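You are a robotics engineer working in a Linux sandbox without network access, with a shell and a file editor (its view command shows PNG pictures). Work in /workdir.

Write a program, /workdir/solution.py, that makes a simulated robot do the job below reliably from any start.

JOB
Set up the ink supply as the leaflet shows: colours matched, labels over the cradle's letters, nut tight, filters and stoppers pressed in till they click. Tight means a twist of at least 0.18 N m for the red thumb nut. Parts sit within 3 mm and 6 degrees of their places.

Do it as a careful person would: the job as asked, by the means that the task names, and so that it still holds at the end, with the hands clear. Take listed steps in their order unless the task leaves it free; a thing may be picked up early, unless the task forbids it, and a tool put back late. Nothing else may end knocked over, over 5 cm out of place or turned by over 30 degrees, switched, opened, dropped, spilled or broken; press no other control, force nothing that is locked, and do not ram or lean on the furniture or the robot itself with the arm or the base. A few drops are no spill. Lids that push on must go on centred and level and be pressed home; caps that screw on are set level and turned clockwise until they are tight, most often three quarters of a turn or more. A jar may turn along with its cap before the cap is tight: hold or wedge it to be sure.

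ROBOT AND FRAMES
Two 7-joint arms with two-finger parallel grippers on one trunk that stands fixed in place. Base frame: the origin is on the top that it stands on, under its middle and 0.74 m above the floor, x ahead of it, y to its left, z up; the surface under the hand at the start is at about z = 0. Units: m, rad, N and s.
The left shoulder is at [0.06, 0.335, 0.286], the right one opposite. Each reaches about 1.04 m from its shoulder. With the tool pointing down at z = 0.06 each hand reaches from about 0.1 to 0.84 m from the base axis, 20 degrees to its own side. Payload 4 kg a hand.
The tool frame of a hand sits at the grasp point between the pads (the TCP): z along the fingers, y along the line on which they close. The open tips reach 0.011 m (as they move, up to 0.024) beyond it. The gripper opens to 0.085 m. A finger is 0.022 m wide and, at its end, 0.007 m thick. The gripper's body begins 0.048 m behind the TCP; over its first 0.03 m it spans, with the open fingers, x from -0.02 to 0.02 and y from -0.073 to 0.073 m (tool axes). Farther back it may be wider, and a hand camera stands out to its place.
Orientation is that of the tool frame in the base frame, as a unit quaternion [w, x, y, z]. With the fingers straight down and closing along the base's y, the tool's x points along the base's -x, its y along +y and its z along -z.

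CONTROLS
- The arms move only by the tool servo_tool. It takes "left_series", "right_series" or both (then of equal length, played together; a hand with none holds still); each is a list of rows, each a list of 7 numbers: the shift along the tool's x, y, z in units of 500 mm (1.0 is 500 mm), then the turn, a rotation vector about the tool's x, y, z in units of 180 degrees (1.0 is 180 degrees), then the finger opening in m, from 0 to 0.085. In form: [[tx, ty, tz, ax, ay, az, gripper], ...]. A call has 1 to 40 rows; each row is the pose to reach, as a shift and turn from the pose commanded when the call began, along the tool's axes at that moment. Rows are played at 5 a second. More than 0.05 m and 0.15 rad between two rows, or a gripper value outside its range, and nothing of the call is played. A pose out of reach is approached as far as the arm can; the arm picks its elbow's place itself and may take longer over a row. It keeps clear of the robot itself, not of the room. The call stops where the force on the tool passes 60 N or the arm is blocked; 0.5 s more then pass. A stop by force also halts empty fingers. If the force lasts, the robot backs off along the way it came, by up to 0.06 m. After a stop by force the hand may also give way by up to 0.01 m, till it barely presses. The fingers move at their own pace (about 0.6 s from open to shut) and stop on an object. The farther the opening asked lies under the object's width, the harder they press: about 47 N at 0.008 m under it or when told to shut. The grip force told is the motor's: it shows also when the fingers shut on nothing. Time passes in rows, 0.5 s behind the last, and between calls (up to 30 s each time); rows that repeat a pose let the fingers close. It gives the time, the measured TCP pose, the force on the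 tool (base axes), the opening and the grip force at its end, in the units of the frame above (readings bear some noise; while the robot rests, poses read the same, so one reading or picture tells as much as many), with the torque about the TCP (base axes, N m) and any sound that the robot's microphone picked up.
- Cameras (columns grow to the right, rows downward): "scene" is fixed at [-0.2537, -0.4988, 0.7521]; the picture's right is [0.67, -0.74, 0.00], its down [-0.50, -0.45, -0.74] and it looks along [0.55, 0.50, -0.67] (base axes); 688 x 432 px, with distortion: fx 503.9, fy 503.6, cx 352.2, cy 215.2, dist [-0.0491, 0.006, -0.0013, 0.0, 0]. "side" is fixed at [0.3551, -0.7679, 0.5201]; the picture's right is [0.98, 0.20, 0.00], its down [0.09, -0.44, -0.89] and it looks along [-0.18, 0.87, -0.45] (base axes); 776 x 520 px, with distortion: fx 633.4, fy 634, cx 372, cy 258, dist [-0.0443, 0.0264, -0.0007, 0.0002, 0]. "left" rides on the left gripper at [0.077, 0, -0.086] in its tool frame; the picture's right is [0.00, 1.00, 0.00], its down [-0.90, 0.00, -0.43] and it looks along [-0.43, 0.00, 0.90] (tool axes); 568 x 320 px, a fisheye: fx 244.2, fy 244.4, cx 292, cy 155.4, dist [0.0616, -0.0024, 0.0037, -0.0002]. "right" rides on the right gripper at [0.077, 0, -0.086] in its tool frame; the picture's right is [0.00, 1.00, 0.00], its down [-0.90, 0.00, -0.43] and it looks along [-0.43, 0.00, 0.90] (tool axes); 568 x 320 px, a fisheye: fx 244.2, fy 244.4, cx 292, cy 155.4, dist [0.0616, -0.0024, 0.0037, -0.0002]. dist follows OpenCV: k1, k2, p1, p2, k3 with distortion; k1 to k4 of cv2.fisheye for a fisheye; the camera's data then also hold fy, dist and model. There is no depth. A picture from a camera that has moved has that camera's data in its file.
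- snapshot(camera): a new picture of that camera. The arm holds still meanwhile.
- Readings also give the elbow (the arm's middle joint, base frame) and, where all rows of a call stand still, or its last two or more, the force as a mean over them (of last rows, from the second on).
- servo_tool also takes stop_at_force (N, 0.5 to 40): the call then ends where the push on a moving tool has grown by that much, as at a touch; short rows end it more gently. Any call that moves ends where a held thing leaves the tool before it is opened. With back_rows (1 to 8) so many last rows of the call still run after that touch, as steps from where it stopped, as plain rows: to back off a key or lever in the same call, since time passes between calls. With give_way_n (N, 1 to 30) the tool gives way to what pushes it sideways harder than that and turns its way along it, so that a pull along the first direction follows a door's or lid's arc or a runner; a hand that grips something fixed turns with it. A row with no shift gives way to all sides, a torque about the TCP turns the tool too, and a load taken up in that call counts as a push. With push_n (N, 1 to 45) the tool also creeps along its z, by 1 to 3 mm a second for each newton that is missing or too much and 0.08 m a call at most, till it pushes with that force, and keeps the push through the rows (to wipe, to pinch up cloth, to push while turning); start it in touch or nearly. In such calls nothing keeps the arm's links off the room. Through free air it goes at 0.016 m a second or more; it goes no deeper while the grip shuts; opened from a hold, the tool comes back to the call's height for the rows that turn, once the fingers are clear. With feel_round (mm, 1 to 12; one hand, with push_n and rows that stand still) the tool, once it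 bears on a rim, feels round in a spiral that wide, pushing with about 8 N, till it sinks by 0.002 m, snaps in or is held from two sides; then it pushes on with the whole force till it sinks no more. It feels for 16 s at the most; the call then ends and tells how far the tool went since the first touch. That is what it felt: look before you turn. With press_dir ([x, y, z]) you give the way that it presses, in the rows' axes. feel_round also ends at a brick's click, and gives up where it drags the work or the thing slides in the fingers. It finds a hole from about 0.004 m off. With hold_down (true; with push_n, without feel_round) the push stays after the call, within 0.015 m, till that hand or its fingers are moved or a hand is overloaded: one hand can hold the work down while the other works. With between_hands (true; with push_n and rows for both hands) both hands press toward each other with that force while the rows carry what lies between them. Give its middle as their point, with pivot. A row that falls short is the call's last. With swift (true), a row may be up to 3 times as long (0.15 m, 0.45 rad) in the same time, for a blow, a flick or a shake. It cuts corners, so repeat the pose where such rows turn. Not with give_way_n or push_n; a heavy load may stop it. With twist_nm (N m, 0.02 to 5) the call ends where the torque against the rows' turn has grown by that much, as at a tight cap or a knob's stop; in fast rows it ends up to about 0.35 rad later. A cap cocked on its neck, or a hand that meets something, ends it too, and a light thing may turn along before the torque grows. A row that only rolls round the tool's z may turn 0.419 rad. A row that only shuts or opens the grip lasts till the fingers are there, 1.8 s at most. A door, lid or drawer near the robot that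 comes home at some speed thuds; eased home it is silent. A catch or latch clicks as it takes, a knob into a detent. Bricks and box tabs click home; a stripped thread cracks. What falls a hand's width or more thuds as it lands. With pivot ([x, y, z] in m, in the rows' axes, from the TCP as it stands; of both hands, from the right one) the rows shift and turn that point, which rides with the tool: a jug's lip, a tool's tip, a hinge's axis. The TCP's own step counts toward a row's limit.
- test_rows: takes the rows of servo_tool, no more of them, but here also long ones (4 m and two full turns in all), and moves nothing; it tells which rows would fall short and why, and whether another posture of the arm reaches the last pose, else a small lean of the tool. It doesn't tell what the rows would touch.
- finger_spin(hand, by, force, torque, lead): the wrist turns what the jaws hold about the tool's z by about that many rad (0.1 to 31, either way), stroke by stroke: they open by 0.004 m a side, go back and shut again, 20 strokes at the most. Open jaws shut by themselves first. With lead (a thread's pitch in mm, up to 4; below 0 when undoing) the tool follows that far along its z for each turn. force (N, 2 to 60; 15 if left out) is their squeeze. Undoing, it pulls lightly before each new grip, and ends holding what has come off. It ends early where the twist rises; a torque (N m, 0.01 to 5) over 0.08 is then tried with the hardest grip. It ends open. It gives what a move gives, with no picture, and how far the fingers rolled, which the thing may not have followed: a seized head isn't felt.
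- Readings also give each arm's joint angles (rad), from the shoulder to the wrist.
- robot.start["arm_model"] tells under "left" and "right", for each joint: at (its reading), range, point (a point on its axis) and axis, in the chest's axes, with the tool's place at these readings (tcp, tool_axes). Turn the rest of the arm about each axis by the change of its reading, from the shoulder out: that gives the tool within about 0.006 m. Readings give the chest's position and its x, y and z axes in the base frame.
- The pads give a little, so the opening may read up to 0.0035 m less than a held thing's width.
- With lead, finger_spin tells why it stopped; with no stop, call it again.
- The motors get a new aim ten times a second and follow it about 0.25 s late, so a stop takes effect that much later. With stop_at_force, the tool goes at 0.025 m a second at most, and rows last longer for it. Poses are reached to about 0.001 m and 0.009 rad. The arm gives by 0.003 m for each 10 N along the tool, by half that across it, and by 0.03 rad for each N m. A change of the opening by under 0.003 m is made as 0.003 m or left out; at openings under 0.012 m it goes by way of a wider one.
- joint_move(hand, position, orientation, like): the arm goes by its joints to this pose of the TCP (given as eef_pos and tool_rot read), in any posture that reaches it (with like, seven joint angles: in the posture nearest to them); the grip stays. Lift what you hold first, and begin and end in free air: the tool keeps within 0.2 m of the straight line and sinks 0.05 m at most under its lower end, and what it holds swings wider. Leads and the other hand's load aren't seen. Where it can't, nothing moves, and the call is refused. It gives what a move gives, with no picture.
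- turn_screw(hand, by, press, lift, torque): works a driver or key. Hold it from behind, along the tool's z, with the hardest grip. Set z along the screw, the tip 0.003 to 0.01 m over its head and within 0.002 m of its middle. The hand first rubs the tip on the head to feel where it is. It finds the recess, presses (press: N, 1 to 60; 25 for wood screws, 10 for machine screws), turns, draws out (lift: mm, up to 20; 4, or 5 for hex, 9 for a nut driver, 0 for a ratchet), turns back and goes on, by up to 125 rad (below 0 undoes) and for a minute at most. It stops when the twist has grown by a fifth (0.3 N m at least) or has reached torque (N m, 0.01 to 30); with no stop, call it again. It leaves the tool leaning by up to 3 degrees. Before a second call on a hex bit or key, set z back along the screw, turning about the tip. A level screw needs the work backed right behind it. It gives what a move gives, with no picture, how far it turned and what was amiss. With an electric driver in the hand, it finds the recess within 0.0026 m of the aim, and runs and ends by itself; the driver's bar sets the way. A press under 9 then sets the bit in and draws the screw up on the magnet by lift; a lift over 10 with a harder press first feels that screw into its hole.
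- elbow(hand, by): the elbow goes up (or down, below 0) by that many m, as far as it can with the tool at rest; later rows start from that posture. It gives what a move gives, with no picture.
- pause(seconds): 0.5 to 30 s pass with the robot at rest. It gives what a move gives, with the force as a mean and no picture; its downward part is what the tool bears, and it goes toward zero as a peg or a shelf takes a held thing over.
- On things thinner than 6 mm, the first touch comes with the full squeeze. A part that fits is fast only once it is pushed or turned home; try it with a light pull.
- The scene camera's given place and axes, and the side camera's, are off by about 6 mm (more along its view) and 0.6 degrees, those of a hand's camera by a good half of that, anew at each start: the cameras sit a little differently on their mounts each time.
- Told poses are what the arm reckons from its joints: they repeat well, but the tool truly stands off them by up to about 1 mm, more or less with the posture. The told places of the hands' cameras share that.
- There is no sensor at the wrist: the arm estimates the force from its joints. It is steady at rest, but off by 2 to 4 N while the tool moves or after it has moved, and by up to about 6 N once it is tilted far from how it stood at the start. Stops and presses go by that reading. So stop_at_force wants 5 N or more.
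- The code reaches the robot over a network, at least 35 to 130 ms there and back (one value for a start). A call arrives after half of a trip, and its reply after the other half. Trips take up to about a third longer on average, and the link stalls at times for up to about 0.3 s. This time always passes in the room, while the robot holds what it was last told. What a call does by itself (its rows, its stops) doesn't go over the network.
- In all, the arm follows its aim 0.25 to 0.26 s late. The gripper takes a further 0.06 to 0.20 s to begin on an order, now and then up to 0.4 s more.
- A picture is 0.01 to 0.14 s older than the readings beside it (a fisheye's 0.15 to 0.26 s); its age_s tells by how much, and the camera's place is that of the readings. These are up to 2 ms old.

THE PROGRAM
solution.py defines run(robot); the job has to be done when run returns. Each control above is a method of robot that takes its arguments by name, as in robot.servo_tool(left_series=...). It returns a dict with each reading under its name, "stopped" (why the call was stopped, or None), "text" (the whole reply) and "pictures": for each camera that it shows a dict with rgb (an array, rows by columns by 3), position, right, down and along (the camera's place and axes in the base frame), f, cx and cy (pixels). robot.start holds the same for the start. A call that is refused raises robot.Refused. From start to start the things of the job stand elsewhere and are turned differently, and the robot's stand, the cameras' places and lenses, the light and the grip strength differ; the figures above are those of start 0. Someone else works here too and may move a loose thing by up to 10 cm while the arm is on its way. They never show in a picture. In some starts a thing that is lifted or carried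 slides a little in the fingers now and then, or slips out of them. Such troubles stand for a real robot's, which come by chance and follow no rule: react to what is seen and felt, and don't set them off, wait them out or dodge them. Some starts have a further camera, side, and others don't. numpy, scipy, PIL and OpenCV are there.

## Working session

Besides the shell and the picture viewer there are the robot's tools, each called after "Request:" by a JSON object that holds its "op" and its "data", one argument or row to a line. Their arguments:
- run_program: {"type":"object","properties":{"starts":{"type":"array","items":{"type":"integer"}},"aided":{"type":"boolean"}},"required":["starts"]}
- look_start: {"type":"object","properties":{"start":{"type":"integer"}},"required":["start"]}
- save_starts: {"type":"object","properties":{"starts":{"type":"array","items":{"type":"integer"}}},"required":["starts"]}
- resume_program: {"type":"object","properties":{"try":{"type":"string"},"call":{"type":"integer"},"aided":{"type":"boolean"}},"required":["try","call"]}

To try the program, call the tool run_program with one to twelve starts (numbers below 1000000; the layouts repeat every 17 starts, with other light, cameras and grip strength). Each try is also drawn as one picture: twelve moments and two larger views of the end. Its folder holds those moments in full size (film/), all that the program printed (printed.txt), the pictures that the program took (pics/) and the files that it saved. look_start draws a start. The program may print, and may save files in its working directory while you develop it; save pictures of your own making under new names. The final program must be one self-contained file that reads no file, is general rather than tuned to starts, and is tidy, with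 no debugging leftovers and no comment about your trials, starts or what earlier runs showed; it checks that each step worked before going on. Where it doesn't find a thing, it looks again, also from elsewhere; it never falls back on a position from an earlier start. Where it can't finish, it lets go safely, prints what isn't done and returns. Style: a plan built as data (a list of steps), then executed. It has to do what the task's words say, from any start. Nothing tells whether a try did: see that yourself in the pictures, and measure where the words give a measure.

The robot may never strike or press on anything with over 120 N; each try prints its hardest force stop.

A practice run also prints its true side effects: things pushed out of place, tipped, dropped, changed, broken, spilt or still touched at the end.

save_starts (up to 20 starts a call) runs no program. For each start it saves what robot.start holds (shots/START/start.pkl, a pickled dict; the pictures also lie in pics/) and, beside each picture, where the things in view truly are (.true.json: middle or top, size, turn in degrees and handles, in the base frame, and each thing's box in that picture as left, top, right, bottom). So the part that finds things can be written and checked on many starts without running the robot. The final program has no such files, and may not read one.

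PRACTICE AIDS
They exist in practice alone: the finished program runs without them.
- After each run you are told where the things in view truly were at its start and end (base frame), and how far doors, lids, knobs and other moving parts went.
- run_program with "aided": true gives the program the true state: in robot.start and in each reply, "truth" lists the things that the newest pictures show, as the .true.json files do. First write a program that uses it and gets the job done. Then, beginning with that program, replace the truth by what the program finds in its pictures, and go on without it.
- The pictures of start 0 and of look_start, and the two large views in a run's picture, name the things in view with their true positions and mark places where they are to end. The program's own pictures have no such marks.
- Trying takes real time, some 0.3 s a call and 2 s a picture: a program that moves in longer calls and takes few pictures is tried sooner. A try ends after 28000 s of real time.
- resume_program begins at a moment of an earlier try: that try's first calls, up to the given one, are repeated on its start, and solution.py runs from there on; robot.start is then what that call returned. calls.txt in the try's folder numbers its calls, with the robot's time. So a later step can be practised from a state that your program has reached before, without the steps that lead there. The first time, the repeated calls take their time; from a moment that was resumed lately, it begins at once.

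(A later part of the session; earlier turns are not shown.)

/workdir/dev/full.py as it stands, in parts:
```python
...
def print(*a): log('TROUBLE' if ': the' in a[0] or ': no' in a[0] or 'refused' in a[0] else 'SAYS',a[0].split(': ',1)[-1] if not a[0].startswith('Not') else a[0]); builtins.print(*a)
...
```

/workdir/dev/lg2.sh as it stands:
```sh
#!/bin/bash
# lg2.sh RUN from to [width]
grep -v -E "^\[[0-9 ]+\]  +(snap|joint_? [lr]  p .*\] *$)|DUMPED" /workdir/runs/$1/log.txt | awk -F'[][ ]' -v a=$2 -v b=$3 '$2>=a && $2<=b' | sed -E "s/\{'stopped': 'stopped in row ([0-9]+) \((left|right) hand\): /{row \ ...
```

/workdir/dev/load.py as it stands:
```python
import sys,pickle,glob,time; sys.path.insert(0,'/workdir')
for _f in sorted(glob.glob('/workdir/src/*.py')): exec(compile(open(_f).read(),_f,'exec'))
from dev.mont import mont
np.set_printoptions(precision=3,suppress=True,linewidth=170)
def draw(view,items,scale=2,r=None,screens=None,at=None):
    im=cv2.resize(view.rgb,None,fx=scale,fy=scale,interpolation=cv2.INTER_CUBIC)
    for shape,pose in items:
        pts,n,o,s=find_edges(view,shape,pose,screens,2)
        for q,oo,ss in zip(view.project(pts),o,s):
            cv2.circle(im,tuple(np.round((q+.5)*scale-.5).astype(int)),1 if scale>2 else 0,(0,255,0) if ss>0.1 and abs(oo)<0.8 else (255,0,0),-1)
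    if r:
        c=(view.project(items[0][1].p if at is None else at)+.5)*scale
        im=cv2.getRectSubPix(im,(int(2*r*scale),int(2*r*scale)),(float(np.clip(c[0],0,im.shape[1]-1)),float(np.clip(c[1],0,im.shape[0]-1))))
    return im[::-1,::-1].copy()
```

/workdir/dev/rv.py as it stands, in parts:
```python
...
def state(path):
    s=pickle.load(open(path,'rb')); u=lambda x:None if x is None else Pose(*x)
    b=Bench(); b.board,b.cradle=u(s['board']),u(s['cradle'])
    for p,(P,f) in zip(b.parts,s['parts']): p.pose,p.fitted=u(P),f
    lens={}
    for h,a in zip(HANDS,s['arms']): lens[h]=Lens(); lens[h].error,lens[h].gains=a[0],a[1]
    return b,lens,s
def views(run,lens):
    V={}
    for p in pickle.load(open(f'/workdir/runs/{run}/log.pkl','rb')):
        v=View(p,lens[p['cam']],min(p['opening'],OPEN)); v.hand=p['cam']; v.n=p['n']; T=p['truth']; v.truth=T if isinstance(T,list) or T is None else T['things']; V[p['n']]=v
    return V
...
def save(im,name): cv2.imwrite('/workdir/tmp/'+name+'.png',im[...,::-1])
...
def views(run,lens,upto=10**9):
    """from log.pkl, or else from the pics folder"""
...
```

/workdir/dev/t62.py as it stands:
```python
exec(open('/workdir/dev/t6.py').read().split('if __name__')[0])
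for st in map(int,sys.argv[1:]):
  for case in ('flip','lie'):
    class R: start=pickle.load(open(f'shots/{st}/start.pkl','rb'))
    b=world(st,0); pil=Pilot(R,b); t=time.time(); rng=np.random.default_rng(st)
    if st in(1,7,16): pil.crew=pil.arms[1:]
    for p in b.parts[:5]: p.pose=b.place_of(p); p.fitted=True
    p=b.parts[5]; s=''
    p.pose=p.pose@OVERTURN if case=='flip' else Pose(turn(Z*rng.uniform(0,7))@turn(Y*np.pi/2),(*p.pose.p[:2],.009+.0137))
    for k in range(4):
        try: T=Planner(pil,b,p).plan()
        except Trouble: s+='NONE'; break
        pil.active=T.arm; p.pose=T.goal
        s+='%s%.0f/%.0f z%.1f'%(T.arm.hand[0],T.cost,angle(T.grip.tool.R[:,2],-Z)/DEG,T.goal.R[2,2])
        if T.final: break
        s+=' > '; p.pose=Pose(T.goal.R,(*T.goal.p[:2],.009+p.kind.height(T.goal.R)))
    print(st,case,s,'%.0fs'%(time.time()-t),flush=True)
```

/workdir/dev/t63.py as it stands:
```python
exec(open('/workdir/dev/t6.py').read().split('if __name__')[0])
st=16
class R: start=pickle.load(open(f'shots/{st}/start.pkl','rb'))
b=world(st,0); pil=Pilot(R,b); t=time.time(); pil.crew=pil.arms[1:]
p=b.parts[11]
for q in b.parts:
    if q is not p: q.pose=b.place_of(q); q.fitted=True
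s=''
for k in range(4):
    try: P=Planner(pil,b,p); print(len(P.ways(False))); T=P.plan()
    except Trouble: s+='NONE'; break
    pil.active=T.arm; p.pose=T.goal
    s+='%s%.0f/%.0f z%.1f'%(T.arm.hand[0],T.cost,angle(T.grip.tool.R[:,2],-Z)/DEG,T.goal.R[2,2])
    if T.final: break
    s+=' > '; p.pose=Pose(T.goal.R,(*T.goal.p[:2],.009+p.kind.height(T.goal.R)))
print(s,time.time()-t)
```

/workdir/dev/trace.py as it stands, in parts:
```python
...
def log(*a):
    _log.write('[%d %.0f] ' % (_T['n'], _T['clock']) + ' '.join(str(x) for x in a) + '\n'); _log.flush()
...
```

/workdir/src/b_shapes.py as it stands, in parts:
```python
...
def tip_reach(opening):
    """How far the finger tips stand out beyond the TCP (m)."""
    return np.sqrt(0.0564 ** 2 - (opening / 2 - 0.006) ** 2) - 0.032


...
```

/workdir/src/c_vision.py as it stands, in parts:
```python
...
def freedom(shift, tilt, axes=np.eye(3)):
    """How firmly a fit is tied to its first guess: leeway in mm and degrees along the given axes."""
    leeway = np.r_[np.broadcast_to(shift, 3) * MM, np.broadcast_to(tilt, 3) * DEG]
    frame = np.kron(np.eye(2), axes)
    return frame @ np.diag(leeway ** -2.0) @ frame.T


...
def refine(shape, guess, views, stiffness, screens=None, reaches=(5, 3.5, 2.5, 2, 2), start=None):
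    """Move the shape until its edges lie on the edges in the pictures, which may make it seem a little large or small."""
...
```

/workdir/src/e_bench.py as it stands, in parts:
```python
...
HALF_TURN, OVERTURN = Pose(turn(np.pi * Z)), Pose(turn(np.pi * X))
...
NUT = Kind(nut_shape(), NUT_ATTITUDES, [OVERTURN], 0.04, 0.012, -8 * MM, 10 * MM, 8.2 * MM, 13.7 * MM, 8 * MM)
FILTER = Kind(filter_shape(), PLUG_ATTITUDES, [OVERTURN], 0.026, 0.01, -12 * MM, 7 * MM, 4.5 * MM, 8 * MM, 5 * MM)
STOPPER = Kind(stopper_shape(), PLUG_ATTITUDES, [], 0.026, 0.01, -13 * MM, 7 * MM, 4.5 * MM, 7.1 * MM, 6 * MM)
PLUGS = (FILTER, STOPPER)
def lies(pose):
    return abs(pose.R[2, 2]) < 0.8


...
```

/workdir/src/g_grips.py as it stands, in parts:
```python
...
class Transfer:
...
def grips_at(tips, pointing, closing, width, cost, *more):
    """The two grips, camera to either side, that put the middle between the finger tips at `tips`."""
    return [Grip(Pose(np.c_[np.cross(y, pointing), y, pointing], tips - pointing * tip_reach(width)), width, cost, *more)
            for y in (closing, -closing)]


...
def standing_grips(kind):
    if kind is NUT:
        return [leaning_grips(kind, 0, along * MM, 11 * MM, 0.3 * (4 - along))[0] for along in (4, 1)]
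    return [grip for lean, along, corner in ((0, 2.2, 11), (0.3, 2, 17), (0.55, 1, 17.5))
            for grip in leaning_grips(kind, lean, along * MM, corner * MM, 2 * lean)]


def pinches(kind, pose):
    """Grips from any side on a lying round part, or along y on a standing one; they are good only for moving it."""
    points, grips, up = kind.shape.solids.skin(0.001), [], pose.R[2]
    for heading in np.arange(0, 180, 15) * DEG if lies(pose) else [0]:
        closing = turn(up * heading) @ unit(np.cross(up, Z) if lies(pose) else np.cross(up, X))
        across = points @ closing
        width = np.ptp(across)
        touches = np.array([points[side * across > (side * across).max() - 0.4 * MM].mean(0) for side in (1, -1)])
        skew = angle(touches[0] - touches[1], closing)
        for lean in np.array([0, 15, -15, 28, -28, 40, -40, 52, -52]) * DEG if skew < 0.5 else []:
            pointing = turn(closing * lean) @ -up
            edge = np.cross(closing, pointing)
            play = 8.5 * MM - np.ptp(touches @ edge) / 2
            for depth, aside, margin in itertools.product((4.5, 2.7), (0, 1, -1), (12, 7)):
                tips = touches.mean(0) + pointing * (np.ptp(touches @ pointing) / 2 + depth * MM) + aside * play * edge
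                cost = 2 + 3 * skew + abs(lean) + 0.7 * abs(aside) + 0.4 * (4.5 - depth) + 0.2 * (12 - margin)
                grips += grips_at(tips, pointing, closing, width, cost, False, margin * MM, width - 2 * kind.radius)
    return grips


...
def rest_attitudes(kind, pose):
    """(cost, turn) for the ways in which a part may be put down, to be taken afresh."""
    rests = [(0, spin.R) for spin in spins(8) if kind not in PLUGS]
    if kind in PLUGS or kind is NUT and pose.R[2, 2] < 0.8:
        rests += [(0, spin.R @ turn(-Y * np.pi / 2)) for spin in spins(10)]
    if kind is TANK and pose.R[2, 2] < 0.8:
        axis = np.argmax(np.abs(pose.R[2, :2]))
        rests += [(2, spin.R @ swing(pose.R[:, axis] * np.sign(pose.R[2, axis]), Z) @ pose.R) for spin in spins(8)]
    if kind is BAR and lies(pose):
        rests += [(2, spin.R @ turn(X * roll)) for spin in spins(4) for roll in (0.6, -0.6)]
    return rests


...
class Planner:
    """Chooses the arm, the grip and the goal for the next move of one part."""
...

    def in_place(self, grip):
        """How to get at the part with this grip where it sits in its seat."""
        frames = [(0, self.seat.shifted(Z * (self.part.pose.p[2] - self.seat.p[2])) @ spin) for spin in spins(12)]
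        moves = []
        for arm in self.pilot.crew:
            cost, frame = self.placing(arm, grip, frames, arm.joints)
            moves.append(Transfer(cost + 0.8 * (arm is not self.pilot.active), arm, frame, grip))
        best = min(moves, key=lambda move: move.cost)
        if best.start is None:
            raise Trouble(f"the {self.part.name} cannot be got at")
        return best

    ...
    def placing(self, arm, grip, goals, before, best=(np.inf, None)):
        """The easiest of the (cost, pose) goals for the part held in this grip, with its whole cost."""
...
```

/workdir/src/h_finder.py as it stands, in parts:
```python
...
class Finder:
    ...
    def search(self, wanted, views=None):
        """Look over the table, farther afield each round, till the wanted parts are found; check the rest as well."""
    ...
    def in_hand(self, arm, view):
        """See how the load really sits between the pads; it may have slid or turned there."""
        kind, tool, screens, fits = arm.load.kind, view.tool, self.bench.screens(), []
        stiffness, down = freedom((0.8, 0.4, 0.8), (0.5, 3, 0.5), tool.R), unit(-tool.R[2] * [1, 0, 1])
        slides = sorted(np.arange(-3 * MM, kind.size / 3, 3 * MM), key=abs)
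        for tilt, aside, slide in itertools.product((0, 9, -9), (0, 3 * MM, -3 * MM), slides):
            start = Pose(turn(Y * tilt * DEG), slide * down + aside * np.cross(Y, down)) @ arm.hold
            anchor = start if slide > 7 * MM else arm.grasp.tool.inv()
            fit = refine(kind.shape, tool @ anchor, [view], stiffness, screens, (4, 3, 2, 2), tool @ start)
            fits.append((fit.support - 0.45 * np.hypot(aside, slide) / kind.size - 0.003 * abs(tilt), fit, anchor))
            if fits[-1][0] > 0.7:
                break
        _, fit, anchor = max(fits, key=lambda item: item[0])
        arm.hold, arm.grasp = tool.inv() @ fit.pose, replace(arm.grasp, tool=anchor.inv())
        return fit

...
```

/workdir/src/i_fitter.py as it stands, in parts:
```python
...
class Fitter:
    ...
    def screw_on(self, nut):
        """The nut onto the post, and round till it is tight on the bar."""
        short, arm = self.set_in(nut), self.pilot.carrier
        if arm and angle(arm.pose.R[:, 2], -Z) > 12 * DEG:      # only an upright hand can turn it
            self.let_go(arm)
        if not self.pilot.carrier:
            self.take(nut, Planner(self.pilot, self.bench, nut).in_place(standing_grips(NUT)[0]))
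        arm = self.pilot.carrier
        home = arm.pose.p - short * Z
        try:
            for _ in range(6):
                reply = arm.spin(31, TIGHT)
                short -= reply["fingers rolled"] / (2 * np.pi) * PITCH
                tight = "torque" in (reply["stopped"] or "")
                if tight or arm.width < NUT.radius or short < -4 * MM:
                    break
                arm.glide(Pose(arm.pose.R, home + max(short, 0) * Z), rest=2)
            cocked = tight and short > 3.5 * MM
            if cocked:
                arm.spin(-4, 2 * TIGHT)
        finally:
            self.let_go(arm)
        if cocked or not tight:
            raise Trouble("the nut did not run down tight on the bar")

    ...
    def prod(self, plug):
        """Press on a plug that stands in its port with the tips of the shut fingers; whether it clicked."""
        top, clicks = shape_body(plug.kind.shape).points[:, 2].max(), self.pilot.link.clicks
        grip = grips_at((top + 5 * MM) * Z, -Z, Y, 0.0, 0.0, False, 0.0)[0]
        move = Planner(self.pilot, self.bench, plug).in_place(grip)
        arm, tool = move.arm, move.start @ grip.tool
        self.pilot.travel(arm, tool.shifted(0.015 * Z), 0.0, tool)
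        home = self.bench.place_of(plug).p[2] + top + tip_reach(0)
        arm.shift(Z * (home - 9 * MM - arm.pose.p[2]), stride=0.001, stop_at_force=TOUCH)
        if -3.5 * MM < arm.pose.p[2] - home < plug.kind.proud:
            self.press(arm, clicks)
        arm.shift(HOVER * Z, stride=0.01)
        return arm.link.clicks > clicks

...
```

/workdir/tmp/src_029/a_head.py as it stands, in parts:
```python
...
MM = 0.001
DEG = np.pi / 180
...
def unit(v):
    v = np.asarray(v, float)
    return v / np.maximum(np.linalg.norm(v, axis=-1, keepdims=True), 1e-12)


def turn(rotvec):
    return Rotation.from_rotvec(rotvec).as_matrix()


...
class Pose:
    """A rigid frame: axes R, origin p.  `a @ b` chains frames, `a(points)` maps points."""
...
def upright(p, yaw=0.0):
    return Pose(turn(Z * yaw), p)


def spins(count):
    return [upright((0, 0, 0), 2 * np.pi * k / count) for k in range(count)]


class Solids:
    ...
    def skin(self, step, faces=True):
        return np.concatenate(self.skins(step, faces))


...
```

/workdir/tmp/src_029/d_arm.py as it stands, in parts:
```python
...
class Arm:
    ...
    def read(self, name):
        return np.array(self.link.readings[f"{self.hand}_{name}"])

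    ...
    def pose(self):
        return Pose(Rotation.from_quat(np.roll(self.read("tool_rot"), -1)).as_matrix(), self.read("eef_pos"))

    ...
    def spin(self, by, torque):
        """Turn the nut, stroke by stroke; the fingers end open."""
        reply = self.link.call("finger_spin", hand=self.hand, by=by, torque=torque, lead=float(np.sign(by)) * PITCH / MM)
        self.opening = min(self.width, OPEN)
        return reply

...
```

```bash
cd /workdir && python3 - <<'E'
from dev.sub import sub
sub('g_grips.py','''    def in_place(self, grip):
        """How to get at the part with this grip where it sits in its seat."""''','''    def in_place(self, grips):
        """How to get at the part with one of these grips where it sits in its seat."""''',
'''        for arm in self.pilot.crew:
            cost, frame = self.placing(arm, grip, frames, arm.joints)
            moves.append(Transfer(cost + 0.8''','''        for arm, grip in itertools.product(self.pilot.crew, grips):
            cost, frame = self.placing(arm, grip, frames, arm.joints)
            moves.append(Transfer(grip.cost + cost + 0.8''',
'''        rests += [(0, spin.R @ turn(-Y * np.pi / 2)) for spin in spins(10)]
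''','''        rests += [(0, spin.R @ turn(-Y * np.pi / 2)) for spin in spins(10)]
    if kind in (NUT, STOPPER) and pose.R[2, 2] < -0.8:
        rests += [(2, spin.R @ OVERTURN.R) for spin in spins(4)]
''')
sub('i_fitter.py','in_place(standing_grips(NUT)[0])','in_place(standing_grips(NUT)[:1])',
'''        grip = grips_at((top + 5 * MM) * Z, -Z, Y, 0.0, 0.0, False, 0.0)[0]
        move = Planner(self.pilot, self.bench, plug).in_place(grip)
        arm, tool = move.arm, move.start @ grip.tool
''','''        grips = [grip for lean in (0, 0.09, 0.18)
                 for grip in grips_at((top + 5 * MM) * Z, turn(Y * lean) @ -Z, Y, 0.0, 12 * lean, False, 0.0)]
        move = Planner(self.pilot, self.bench, plug).in_place(grips)
        arm, tool = move.arm, move.start @ move.grip.tool
''','''.p[2] + top + tip_reach(0)''','''.p[2] + top - tip_reach(0) * tool.R[2, 2]''')
E
OMP_NUM_THREADS=1 python3 dev/t63.py; grep -E "TROUBLE" runs/029_*/log.txt | cut -c1-150; grep -h in_hand runs/029_*/log.txt | awk '{print $0}' | sed -E 's/ +/ /g' | awk -F'tilt ' '{split($2,a,"/"); d=a[1]-a[2]; if (d>5||d<-5) print}' | head -40
```

```text
48
401
401
401
r18/152 z-1.0 > r16/180 z-1.0 > r15/180 z-1.0 > r15/180 z-1.0 >  74.17518448829651
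runs/029_start55/log.txt:[173 439] TROUBLE the magenta tank is no longer where it was
runs/029_start55/log.txt:[326 902] TROUBLE the filter of the cyan tank is no longer where it was
runs/029_start56/log.txt:[258 625] TROUBLE the nut did not run down tight on the bar
runs/029_start56/log.txt:[324 798] TROUBLE the thumb nut caught on its way in
runs/029_start56/log.txt:[371 1014] TROUBLE the nut did not run down tight on the bar
runs/029_start56/log.txt:[400 1501] TROUBLE the nut did not run down tight on the bar
runs/029_start62/log.txt:[273 826] TROUBLE the filter of the black tank is no longer where it was
runs/029_start63/log.txt:[78 218] TROUBLE the fingers met something on their way to the black tank
runs/029_start63/log.txt:[140 351] TROUBLE the yellow tank caught on its way in
runs/029_start63/log.txt:[154 379] TROUBLE the yellow tank caught on its way in
runs/029_start63/log.txt:[190 476] TROUBLE the yellow tank caught on its way in
runs/029_start63/log.txt:[206 518] TROUBLE the yellow tank caught on its way in
runs/029_start63/log.txt:[223 561] TROUBLE the yellow tank caught on its way in
runs/029_start63/log.txt:[240 608] TROUBLE the yellow tank is no longer where it was
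runs/029_start63/log.txt:[266 651] TROUBLE the seat of the magenta tank is not where it was
runs/029_start63/log.txt:[308 750] TROUBLE the magenta tank caught on its way in
runs/029_start63/log.txt:[310 756] TROUBLE no way of moving the magenta tank is clear
runs/029_start63/log.txt:[328 803] TROUBLE the magenta tank caught on its way in
runs/029_start63/log.txt:[371 934] TROUBLE the magenta tank caught on its way in
runs/029_start63/log.txt:[395 982] TROUBLE the fingers met something on their way to the magenta tank
runs/029_start63/log.txt:[431 1066] TROUBLE the black tank caught on its way in
runs/029_start64/log.txt:[153 345] TROUBLE the left hand fell short of its aim (stopped (left hand): the held thing left the tool; the commanded pose 
runs/029_start66/log.txt:[274 805] TROUBLE the filter of the black tank caught on its way in
runs/029_start67/log.txt:[324 911] TROUBLE the filter of the cyan tank cannot be got at
runs/029_start67/log.txt:[442 1142] TROUBLE the filter of the cyan tank cannot be got at
runs/029_start67/log.txt:[448 1149] TROUBLE no way of moving the filter of the cyan tank is clear
runs/029_start67/log.txt:[454 1172] TROUBLE the filter of the cyan tank cannot be got at
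[239 569] in_hand 0.35 n 80 moved [ 0.15 -0.05 -0.09] [0.08 0.06 0.01] ERR [ 7.9 -1.5 -12.1] tilt 12/0
[312 773] in_hand 0.19 n 64 moved [ 1.01 -0.37 0.63] [-0.02 5.72 0. ] ERR [ 0.7 -0.2 0.3] tilt 180/6
[315 777] in_hand 0.21 n 63 moved [-1.15 0.5 -0.72] [ 0.14 -0.27 -0.02] ERR [ 1.9 -0. 0.5] tilt 174/1
[324 798] in_hand 0.20 n 66 moved [-0.53 0.42 -0.28] [ 0.05 -3.04 -0. ] ERR [2.2 0.8 0.8] tilt 177/3
[345 837] in_hand 0.24 n 65 moved [ 1.02 -0.71 1.56] [ 0.11 8.63 -0.02] ERR [-0.7 -0.4 -0.5] tilt 180/9
[347 839] in_hand 0.22 n 64 moved [-0.59 0.43 -0.56] [-0.04 -3.53 0.01] ERR [ 0.4 -0.7 -0.2] tilt 171/4
[349 841] in_hand 0.22 n 61 moved [ 0.72 0.28 -0.14] [-0.09 2.5 0.01] ERR [-0.2 0. -0.5] tilt 174/2
[357 862] in_hand 0.18 n 64 moved [-2.4 0.42 -1.68] [ 0.18 -3. -0.02] ERR [ 2.2 -0.7 1.5] tilt 180/1
[213 532] in_hand 0.29 n 183 moved [ 3.81 0.12 -0.73] [-0.24 6.41 -0.05] ERR [2.7 3.4 3.1] tilt 1/7
[217 537] in_hand 0.25 n 184 moved [0.96 0.31 1.07] [-0.28 2.12 -0.19] ERR [4.6 4. 0.5] tilt 8/2
[223 561] in_hand 0.26 n 184 moved [-0.45 -0.68 -0.47] [ 0.56 -0.23 0.27] ERR [4.3 4.9 0.5] tilt 8/1
[308 750] in_hand 0.64 n 18 moved [ 2.24 -0.09 30.37] [ -0.09 -12.14 -0.04] ERR [ 3.9 2.7 -28.3] tilt 1/11
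[314 763] in_hand 0.29 n 190 moved [-6.03 -1.64 -1.88] [-1.4 1.75 -0.25] ERR [ 5.2 2.2 -26.8] tilt 9/2
[265 788] in_hand 0.61 n 97 moved [1.27 0.25 1.29] [ 0.29 11.06 0.27] ERR [-0.7 3. 0.6] tilt 1/11
[268 792] in_hand 0.63 n 93 moved [-0.19 -0.05 0.09] [-0.02 1.15 -0.07] ERR [-1.1 2.6 -0.1] tilt 12/1
[274 805] in_hand 0.66 n 97 moved [-1.06 -0.2 0.93] [-0.45 1.45 -0.34] ERR [-1.3 2.3 -1.8] tilt 12/3
[278 810] in_hand 0.59 n 99 moved [ 1.2 0.08 -1.08] [-0.04 -2.41 0.03] ERR [-0.9 3.6 0.2] tilt 15/2
[280 813] in_hand 0.60 n 99 moved [-0.04 0.08 0.07] [0.32 0.15 0.24] ERR [-0.6 3.2 -0.2] tilt 13/1
[341 938] in_hand 0.62 n 80 moved [ 0.17 -0.01 -0.1 ] [0.04 0.13 0.02] ERR [0.7 1.7 2.3] tilt 7/0
[391 1033] in_hand 0.66 n 80 moved [-0.17 0.07 -0.79] [0.06 8.57 0.05] ERR [1. 1.2 2. ] tilt 1/8
[393 1035] in_hand 0.64 n 80 moved [ 0.2 -0.05 -0.35] [ 0.1 -0.23 0.09] ERR [0.7 1.3 3.3] tilt 7/0
[609 1629] in_hand 0.68 n 71 moved [1.45 0.46 1.61] [-0.19 9.13 0.23] ERR [-0.6 2.7 -0.6] tilt 2/9
[612 1633] in_hand 0.58 n 71 moved [-0.24 -0. 0.28] [-0.06 -0.29 0.08] ERR [ 0. 2.3 -1.1] tilt 9/0
[200 495] in_hand 0.64 n 134 moved [-0.1 -0.01 -0.05] [-0.06 -0.88 0.03] ERR [-0.2 0.5 0.1] tilt 9/1
```

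```bash
cd /workdir && python3 - <<'E'
from dev.sub import sub
sub('g_grips.py','''                cost = 2 + 3 * skew + abs(lean) + 0.7 * abs(aside) + 0.4 * (4.5 - depth) + 0.2 * (12 - margin)
''','''                cost = 2 + 3 * skew + awkward + 0.7 * abs(aside) + 0.4 * (4.5 - depth) + 0.2 * (12 - margin)
''','''            play = 8.5 * MM - np.ptp(touches @ edge) / 2
''','''            play = 8.5 * MM - np.ptp(touches @ edge) / 2
            awkward = abs(lean) if lies(pose) else 4 * abs(abs(lean) - 42 * DEG)     # leaning lets it be laid down
''')
E
(OMP_NUM_THREADS=1 python3 dev/t63.py; OMP_NUM_THREADS=1 python3 dev/t62.py 0 11 )> tmp/t63.out 2>&1 &
cd /workdir; grep -E "lens|letters" runs/029_start66/log.txt | cut -c1-220; bash dev/lg2.sh 029_start66 252 296 200; cat dev/t47.py
```

```text
[41 130] lens right 4 [-0.78 -1.19 -0.42] [-0.18  0.09  0.11] cradle [ 431.33 -139.21    9.  ] z[0. 0. 1.] yaw 60.1
[59 174] lens left 4 [-1.21  4.74  1.07] [ 0.07 -0.27  0.04] cradle [ 430.97 -140.72    9.  ] z[0. 0. 1.] yaw 59.7
[59 174] letters: cradle [ 430.97 -140.72    9.  ] z[0. 0. 1.] yaw -120.3 [([0.431, -0.141, 0.068], -120.0)]
[253 762] located filter of the black tank [ 381.22 -291.26 17.12] z[ 0.9 -0.44 -0. ] yaw 64.8 ERR [-0.2 1.9 0.1] tilt 91/90
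[253 762] plan 0s filter of the black tank right cost 2.1 final 1 lean 50 w 16.0+12 goal [ 408.82 -209.69 122. ] z[0. 0. 1.] yaw -45.0
[257 768] confirm filter of the black tank 0.59 n 124 moved [-0.11 -0.33 -0.12] [0.2 0.43 0.37] ERR [-0.3 1.6 0. ] tilt 91/90
[259 772] servo r {saf: 7} p [ 391.7 -296.7 36.2] F [-1. -1. 2.] w 28.4 
[261 776] servo r {saf: 25} p [ 391.4 -296.8 76.5] F [ 1. -1. 0.] w 15.5 
[265 788] in_hand 0.61 n 97 moved [1.27 0.25 1.29] [ 0.29 11.06 0.27] ERR [-0.7 3. 0.6] tilt 1/11
[265 788] base_in ['0.56/137', '0.66/87'] moved [ 0.86 -0.22 0.17] [0.03 0. 0.19] load rel [-0.62 -2.75 28.05] mm [-7.85 9.36 74.56] deg
[267 792] servo r {saf: 7} p [ 422.3 -223.7 148. ] F [-2. -0. 2.] w 15.5 
[268 792] in_hand 0.63 n 93 moved [-0.19 -0.05 0.09] [-0.02 1.15 -0.07] ERR [-1.1 2.6 -0.1] tilt 12/1
[268 792] base_in ['0.56/163', '0.71/60'] moved [ 0.69 -0.21 0.28] [0.08 0.04 0.04] load rel [ 0.57 0.15 10.05] mm [-0.46 0.86 74.86] deg
[271 797] servo r {saf: 7} p [ 422.7 -223.4 144. ] F [-2. -0. 2.] w 15.5 {row 8 FORCE} 
[271 797] lower: short 5.7
[272 804] servo r {'push_n': 9, 'feel_round': 3, } p [ 428.2 -224.6 138.1] F [-1. -1. 0.] w 15.5 {row 5 it sank and bears again, or is held from two sides} ['the right tool went since the first touch:
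[273 805] servo r {saf: 7} p [ 428.3 -224.6 138. ] F [-1. -1. 0.] w 15.5 {row 5 FORCE} 
[273 805] lower: short 0.3
[274 805] in_hand 0.66 n 97 moved [-1.06 -0.2 0.93] [-0.45 1.45 -0.34] ERR [-1.3 2.3 -1.8] tilt 12/3
[274 805] base_in ['0.59/171', '0.66/65'] moved [ 0.33 -0.2 -0.11] [0.12 0.09 0.06] load rel [-1.35 5.84 -0.71] mm [-1.19 3.04 75.15] deg
[274 805] TROUBLE the filter of the black tank caught on its way in
[276 809] plan 0s filter of the black tank right cost 0.0 final 1 lean 36 w 16.0+12 goal [ 409.21 -209.76 122. ] z[0. 0. 1.] yaw -59.8
[278 810] in_hand 0.59 n 99 moved [ 1.2 0.08 -1.08] [-0.04 -2.41 0.03] ERR [-0.9 3.6 0.2] tilt 15/2
[278 810] base_in ['0.58/148', '0.68/62'] moved [0.26 0.13 0.05] [ 0.05 0.02 -0.14] load rel [-0.45 0.4 28.89] mm [ 1.28 -2.32 60.17] deg
[279 813] servo r {saf: 7} p [ 418. -226. 148.2] F [-1. -1. 2.] w 15.5 
[280 813] in_hand 0.60 n 99 moved [-0.04 0.08 0.07] [0.32 0.15 0.24] ERR [-0.6 3.2 -0.2] tilt 13/1
[280 813] base_in ['0.56/166', '0.76/80'] moved [ 0.55 -0.25 -0.16] [ 0.11 0.1 -0.44] load rel [ 0.5 -0.4 10.78] mm [-0.4 -0.42 60.46] deg
[284 819] servo r {saf: 7} p [ 418.1 -226.2 143.5] F [ 0. -1. 2.] w 15.5 {row 7 FORCE} 
[284 819] lower: short 6.1
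[285 828] servo r {'push_n': 9, 'feel_round': 3, } p [ 418. -224.5 137.3] F [-0. -3. 1.] w 15.5 {row 5 it sank and bears again, or is held from two sides} ['the right tool went since the first touch: 
[286 830] servo r {saf: 7} p [ 418.3 -224.6 137.2] F [-0. -3. 2.] w 15.5 {row 5 FORCE} 
[286 830] lower: short 0.5
[287 830] in_hand 0.67 n 100 moved [-1.1 -0.02 -0.38] [-0.24 -1.77 -0.17] ERR [ 0.4 2.6 -1.1] tilt 2/0
[287 830] base_in ['0.58/164', '0.65/70'] moved [ 0.8 -0.18 -0.11] [0.05 0.09 0.08] load rel [ 0.2 -0.83 -0.04] mm [ 0.17 0.36 61.54] deg
[291 841] servo r {saf: 7} p [ 409.5 -209.7 157.9] F [-1. -1. 5.] w 0.0 {row 22 FORCE; the'} 
import sys; A=sys.argv[1:]; sys.argv[1:]=[]
exec(open('/workdir/dev/t30.py').read())
class A0: pass
def armof(s,b):
    for a in s['arms']:
        if a[3] is not None:
            m=A0(); m.load=b.parts[a[3]]; m.hold=Pose(*a[4]); m.grasp=Grip(Pose(*a[5][0]),*a[5][1:]); return m
for run,st,ns in (('028_start34','r100',(84,86,88,90,102,104)),('028_start35','r192',(178,181,183,194,196)),('028_start40','r195',(186,188,197,200))):
    b,lens,s=state(f'runs/{run}/s_{st}.pkl'); V=views(run,lens); F=Finder(P0,b); arm=armof(s,b); arm.hold=arm.grasp.tool.inv()
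    for n in ns:
        v=V[n]; t0=time.time(); f=F.in_hand(arm,v); arm.load.pose=f.pose; m=arm.load.middle; arm.load.pose=None
        t=min(true(v,tname(arm.load)),key=lambda t:np.linalg.norm(t['centre']-m))
        arm.load_pose=v.tool@arm.hold; c0=b.cradle; g=F.base_in(v,arm); T=true(v,'cradle')[0]
        print(run,n,'%.2f'%f.support,((m-t['centre'])*1000).round(1),t['tilt'],'%.0f'%(angle(f.pose.R[:,2],Z)/DEG),'%.1fs'%(time.time()-t0),'cradle',((g.p-T['centre'])[:2]*1000).round(1))
```

```bash
cd /workdir && cat > dev/t66.py <<'E'
exec(open('/workdir/dev/rv.py').read())
run='029_start66'
b,lens,s=state(f'runs/{run}/s_p6.pkl'); V=views(run,lens)
ims=[]
for n in (265,268,391,609):
    v=V[n]; T=min([t for t in v.truth if 'filter' in t['name'] or 'stopper' in t['name']],key=lambda t:np.linalg.norm(t['centre']-v.tool.p)); print(n,v.hand,T)
    kind=FILTER if 'filter' in T['name'] else STOPPER
    P=upright(np.array(T['centre'])+(0,0,.0005 if kind is FILTER else .0035))
    row=[draw(v,[],7,r=28,at=P.p)]
    for t in (0,6,11):
        G=Pose(turn(v.tool.R[:,1]*t*DEG),P.p)
        f=refine(kind.shape,G,[v],freedom((3,.4,3),(.5,.01,.5),v.tool.R),None,(4,3,2,2)); print(t,f.support,f.count,v.tool.R.T@(f.pose.p-P.p)*1000)
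        if t!=6: row.append(draw(v,[(kind.shape,f.pose)],7,r=28,at=P.p))
    ims.append(np.hstack(row))
save(np.vstack(ims[::2]+ims[3:]),'a')
E
OMP_NUM_THREADS=1 python3 dev/t66.py; cat tmp/t63.out
```

```text
265 right {'name': 'air filter', 'centre': [0.409, -0.21, 0.15], 'size': [0.016, 0.016, 0.023], 'yaw': -51.0, 'tilt': 1, 'foot_top_z': [0.139, 0.162]}
0 0.5088604914091288 81 [ 1.805  0.983 -0.29 ]
6 0.41066531811710333 90 [-1.79   0.704  3.891]
11 0.6336929425006811 97 [ 3.128  1.367 -3.568]
268 right {'name': 'air filter', 'centre': [0.411, -0.212, 0.133], 'size': [0.016, 0.016, 0.023], 'yaw': -51.0, 'tilt': 12, 'foot_top_z': [0.12, 0.146]}
0 0.5508956614217756 96 [ 3.72   0.85  -4.314]
6 0.26931261730392203 66 [-0.855 -0.496  1.009]
11 0.6093695541780549 92 [ 4.351  0.89  -3.716]
391 right {'name': 'air filter', 'centre': [0.427, -0.177, 0.131], 'size': [0.016, 0.016, 0.023], 'yaw': -22.0, 'tilt': 1, 'foot_top_z': [0.119, 0.142]}
0 0.5943687376854053 81 [-1.99   1.361  3.681]
6 0.5457911378329232 92 [-3.492  1.056  6.771]
11 0.5295952017721977 92 [-3.731  1.219  7.738]
609 right {'name': 'yellow stopper', 'centre': [0.402, -0.161, 0.147], 'size': [0.014, 0.014, 0.019], 'yaw': 144.0, 'tilt': 2, 'foot_top_z': [0.137, 0.157]}
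0 0.5510453415145409 68 [ 0.326  1.17  -0.226]
6 0.615546755248636 75 [-2.122  1.137  3.875]
11 0.6443694179790608 58 [-1.854  1.243  4.007]
```

View /workdir/tmp/a.png

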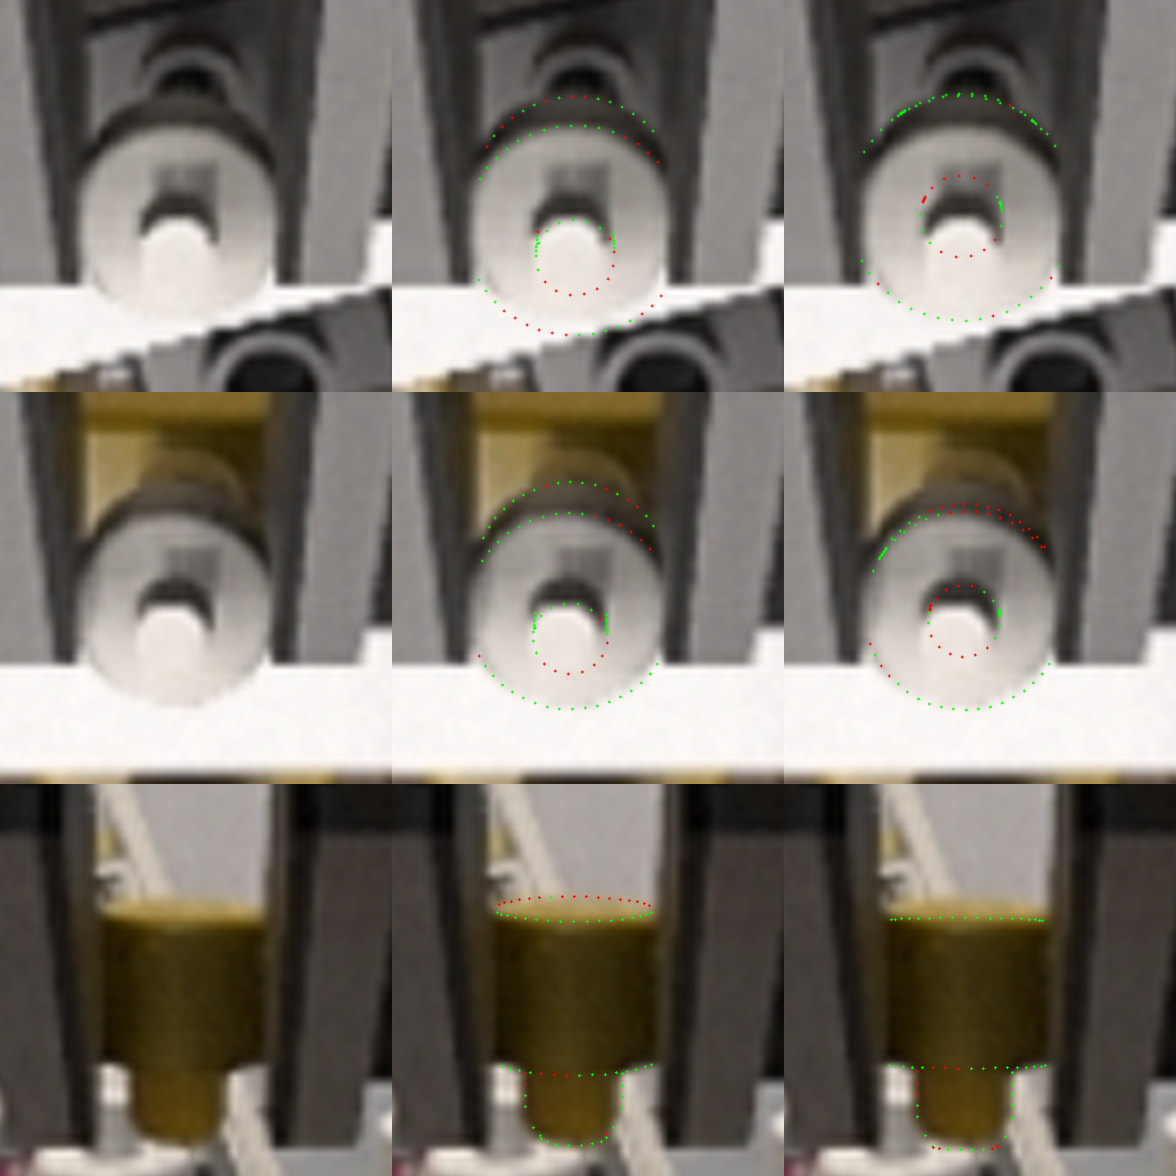

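```bash
cd /workdir && python3 - <<'E'
import glob,re
for f in sorted(glob.glob('runs/02[5-9]*/log.txt')):
    first=False; out=[]
    for l in open(f):
        m=re.search(r'\] plan \d+s (.*?) (left|right) cost (\S+) final 1 lean (\d+)',l)
        if m: first=float(m[3])>0; nm=m[1]; lean=m[4]
        m=re.search(r'\[(\d+) .*in_hand (\S+) n (\d+) moved \[(.*?)\] \[(.*?)\] ERR \[(.*?)\] tilt (\d+)/(\d+)',l)
        if m and first:
            first=False; mv=list(map(float,m[4].split()))
            t,e=int(m[7]),int(m[8])
            out.append(f"{nm[:3]}{nm.split()[-1][0] if 'filter' not in nm else ''}:{t}/{e}"+('*' if max(map(abs,mv))>3 else ''))
    print(f[5:16],' '.join(out))
E
cat tmp/t63.out
```

```text
025_start20 fil:2/1 fil:1/2 fil:1/3 fil:2/1
026_start20 fil:1/0 fil:1/4 blas:1/1 cyas:2/3 yels:2/1 mags:4/1
027_start34 blat:1/0 cyat:1/1 yelt:1/1 magt:1/1 clab:1/2
027_start35 blat:0/0 cyat:0/1 yelt:0/1 magt:0/1 clab:1/1
027_start36 
027_start38 blat:1/1 cyat:1/1 yelt:1/1 magt:1/1 clab:0/1
027_start39 
027_start40 
027_start41 blat:1/0 cyat:0/1 yelt:1/1 magt:0/1 clab:0/0
027_start42 blat:1/1* yelt:0/0 magt:1/1
027_start43 blat:2/2* cyat:1/1 yelt:0/1 magt:1/1 clab:6/1
027_start44 blat:0/0 cyat:0/1 magt:0/1 yelt:0/1 clab:0/2
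028_start34 blat:2/1 blat:2/1 blat:0/1 cyat:2/0* yelt:0/0 magt:0/1 clab:0/2 thun:0/0 fil:1/1 fil:2/2 fil:1/2 fil:1/1 cyas:1/1 yels:0/2 blas:2/0 mags:3/2
028_start35 blat:1/1 cyat:0/1 yelt:0/0 magt:6/5 magt:0/0 magt:0/1 clab:0/1 thun:0/4 fil:2/4 fil:2/2 fil:2/1 fil:0/1 fil:2/3
028_start36 blat:1/1 cyat:4/4 yelt:0/0 magt:0/0 clab:0/2 clab:4/2 thun:0/1 fil:1/1 fil:2/1 fil:1/1 fil:1/1
028_start38 blat:1/1 cyat:1/1 yelt:1/1 magt:0/0 clab:0/1 thun:0/0
028_start39 blat:1/1 cyat:1/0 yelt:0/0 magt:1/1 clab:0/3 thun:1/6
028_start40 blat:1/0 cyat:1/1 yelt:0/2 magt:0/1 magt:0/1 magt:0/1* clab:3/2 clab:6/4 clab:1/1 thun:5/5 fil:1/1 fil:4/2 fil:1/1 fil:1/1 fil:1/1 fil:1/3 fil:1/1 fil:1/1 blas:2/2 cyas:1/3 yels:3/1 mags:3/1
028_start41 blat:0/0 cyat:0/0 yelt:1/1 magt:1/1 clab:0/0 thun:1/1 fil:1/2 fil:2/4 fil:2/2 fil:2/2 fil:2/1
028_start42 blat:1/1 cyat:1/1 yelt:0/1 magt:0/1 clab:1/1 thun:0/2 fil:1/0 fil:1/3 fil:1/3 fil:1/2 fil:3/3 fil:0/1 cyas:2/4 yels:2/2 mags:1/2 blas:1/2
028_start43 blat:1/1 cyat:1/1 yelt:1/1* magt:1/1* clab:8/1 thun:3/2 fil:2/1 fil:1/0 fil:1/1 fil:1/1 fil:2/5 blas:3/1 cyas:1/2 yels:1/2 mags:2/2
028_start44 blat:0/1 cyat:0/1 yelt:0/0 magt:1/0 clab:1/2 thun:0/0 fil:1/1
029_start55 blat:0/0 cyat:1/2* yelt:0/1 magt:1/1 clab:2/1 thun:0/2 fil:1/4 fil:1/2
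029_start56 blat:0/2 cyat:1/1 yelt:1/0 magt:0/2 clab:2/1 thun:7/6* thun:180/6 thun:180/9
029_start61 blat:1/1* cyat:1/1 yelt:1/1 magt:0/0 clab:3/2 thun:1/0 fil:1/1 fil:1/2 fil:1/0
029_start62 blat:0/1 cyat:1/0 yelt:0/2 magt:1/2 clab:1/0 thun:0/1 fil:1/1 fil:2/1 fil:1/2
029_start63 cyat:1/3 yelt:0/2 yelt:3/1 yelt:0/0 yelt:1/1 yelt:4/5 magt:1/1 magt:3/2 magt:9/2* magt:1/5 blat:0/0
029_start64 blat:0/1 cyat:0/0 yelt:0/1 magt:0/0 clab:1/1 thun:0/1 fil:1/1 fil:1/3
029_start65 blat:0/0 cyat:0/0 yelt:0/0 magt:0/0 clab:1/1 thun:0/0 fil:0/2 fil:1/3 fil:1/1 fil:1/2
029_start66 blat:1/1 cyat:0/0 yelt:0/0 magt:0/0 clab:0/1 thun:1/0 fil:1/11 fil:1/6 fil:2/2 fil:2/1 blas:1/5 cyas:3/2 yels:2/9 mags:2/2
029_start67 blat:0/1 cyat:1/0 yelt:0/1 magt:0/1 clab:8/5 thun:2/6 fil:1/3 fil:1/2 fil:1/2 fil:1/3
```

```bash
cd /workdir && python3 - <<'E'
from dev.sub import sub
sub('h_finder.py','''        stiffness, down = freedom((0.8, 0.4, 0.8), (0.5, 3, 0.5), tool.R), unit(-tool.R[2] * [1, 0, 1])
        slides = sorted(np.arange(-3 * MM, kind.size / 3, 3 * MM), key=abs)
        for tilt, aside, slide in itertools.product((0, 9, -9), (0, 3 * MM, -3 * MM), slides):
''','''        leeway, tilts = (0.7, [0]) if kind in PLUGS else (3, [0, 9, -9])        # a plug is too light to swing
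        stiffness, down = freedom((0.8, 0.4, 0.8), (0.5, leeway, 0.5), tool.R), unit(-tool.R[2] * [1, 0, 1])
        slides = sorted(np.arange(-3 * MM, kind.size / 3, 3 * MM), key=abs)
        for tilt, aside, slide in itertools.product(tilts, (0, 3 * MM, -3 * MM), slides):
''')
E
sleep 60; cat tmp/t63.out
```

```text
(no output)
```

```bash
cd /workdir && grep -h -E "^[A-Za-z_.]*(Error|error|Cut)" runs/02[6-9]*/log.txt | sort | uniq -c; grep -h "real time" runs/02[6-9]*/log.txt; cat tmp/t63.out; ps aux | grep python | head
```

```text
      3 TypeError: unsupported operand type(s) for @: 'NoneType' and 'Pose'
[789 1885] real time 1147
[588 1585] real time 1875
[487 1251] real time 1585
[60 166] real time 309
[1056 2971] real time 3419
[65 162] real time 290
[61 169] real time 234
[586 1577] real time 1982
[421 1153] real time 1364
[502 1400] real time 1858
[560 1485] real time 1862
[808 2120] real time 3932
[1195 3792] real time 5715
[1140 3437] real time 5139
[1078 2826] real time 5307
[905 2552] real time 4218
[1000 2694] real time 4481
[742 1964] real time 3842
[696 1816] real time 6192
48
401
401
401
r17/140 z-1.0 > r17/140 z-1.0 > r17/140 z-1.0 > r17/140 z-1.0 >  106.25014567375183
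0 flip r11/140 z0.0 > l4/50 z1.0 7s
0 lie l3/50 z1.0 0s
11 flip r10/128 z0.0 > r2/41 z1.0 7s
11 lie r6/90 z0.0 > r2/41 z1.0 5s
agent     3084  0.0  0.0   4320  2620 ?        S    07:11   0:00 grep python
```

```bash
cd /workdir && python3 - <<'E'
from dev.sub import sub
sub('g_grips.py','''    points, grips, up = kind.shape.solids.skin(0.001), [], pose.R[2]
    for heading in np.arange(0, 180, 15) * DEG if lies(pose) else [0]:
''','''    points, grips, up = kind.shape.solids.skin(0.001), [], pose.R[2]
    headings, depths = (np.arange(0, 180, 15) * DEG, (4.5, 2.7)) if lies(pose) else ([0], (2.7, 0, -1.8))
    for heading in headings:
''','itertools.product((4.5, 2.7), (0, 1, -1), (12, 7))','itertools.product(depths, (0, 0.35, -0.35, 1, -1), (12, 7))',
'''awkward + 0.7 * abs(aside) + 0.4 * (4.5 - depth) + 0.2 * (12 - margin)''','''awkward + 0.7 * abs(aside) + 0.3 * (depths[0] - depth) + 0.2 * (12 - margin)''',
'4 * abs(abs(lean) - 42 * DEG)','3 * abs(abs(lean) - 38 * DEG)')
E
OMP_NUM_THREADS=1 python3 dev/t63.py & OMP_NUM_THREADS=1 python3 dev/t62.py 0 11; OMP_NUM_THREADS=1 python3 dev/t6.py 0 16 0 8; wait
```

```text
0 flip r11/140 z0.0 > l4/50 z1.0 9s
0 lie l3/50 z1.0 0s
11 flip r9/140 z0.0 > r2/50 z1.0 9s
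11 lie r6/90 z0.0 > r2/41 z1.0 5s
16 blaT:r2/0 cyaT:r2/30 yelT:r3/0 magT:r2/15 cla:r2/14 thu:r2/0 fil:r5/90>r2/41 fil:r5/50 fil:r5/90>r3/50 fil:r7/90>r4/50 blaS:r6/90>r3/41 cyaS:NONE yelS:r3/33 magS:r3/41 36s
72
401
401
r17/140 z-1.0 > r12/140 z0.0 > r3/41 z1.0 64.63973379135132
0 blaT:r1/0 cyaT:r1/15 yelT:r1/0 magT:r1/15 cla:r1/0 thu:r0/0 fil:l3/41 fil:l7/90>l3/50 fil:l5/50 fil:l12/90>l9/33 blaS:l7/90>l3/41 cyaS:l3/41 yelS:l0/0 magS:l3/41 37s
8 blaT:l1/0 cyaT:l1/15 yelT:l1/0 magT:l1/0 cla:r1/0 thu:r0/0 fil:r7/86>r2/41 fil:r5/90>r2/41 fil:r5/90>r2/41 fil:r5/90>r2/41 blaS:r8/75>l3/41 cyaS:r5/50 yelS:r8/71>l3/41 magS:r8/50>r5/41 54s
```

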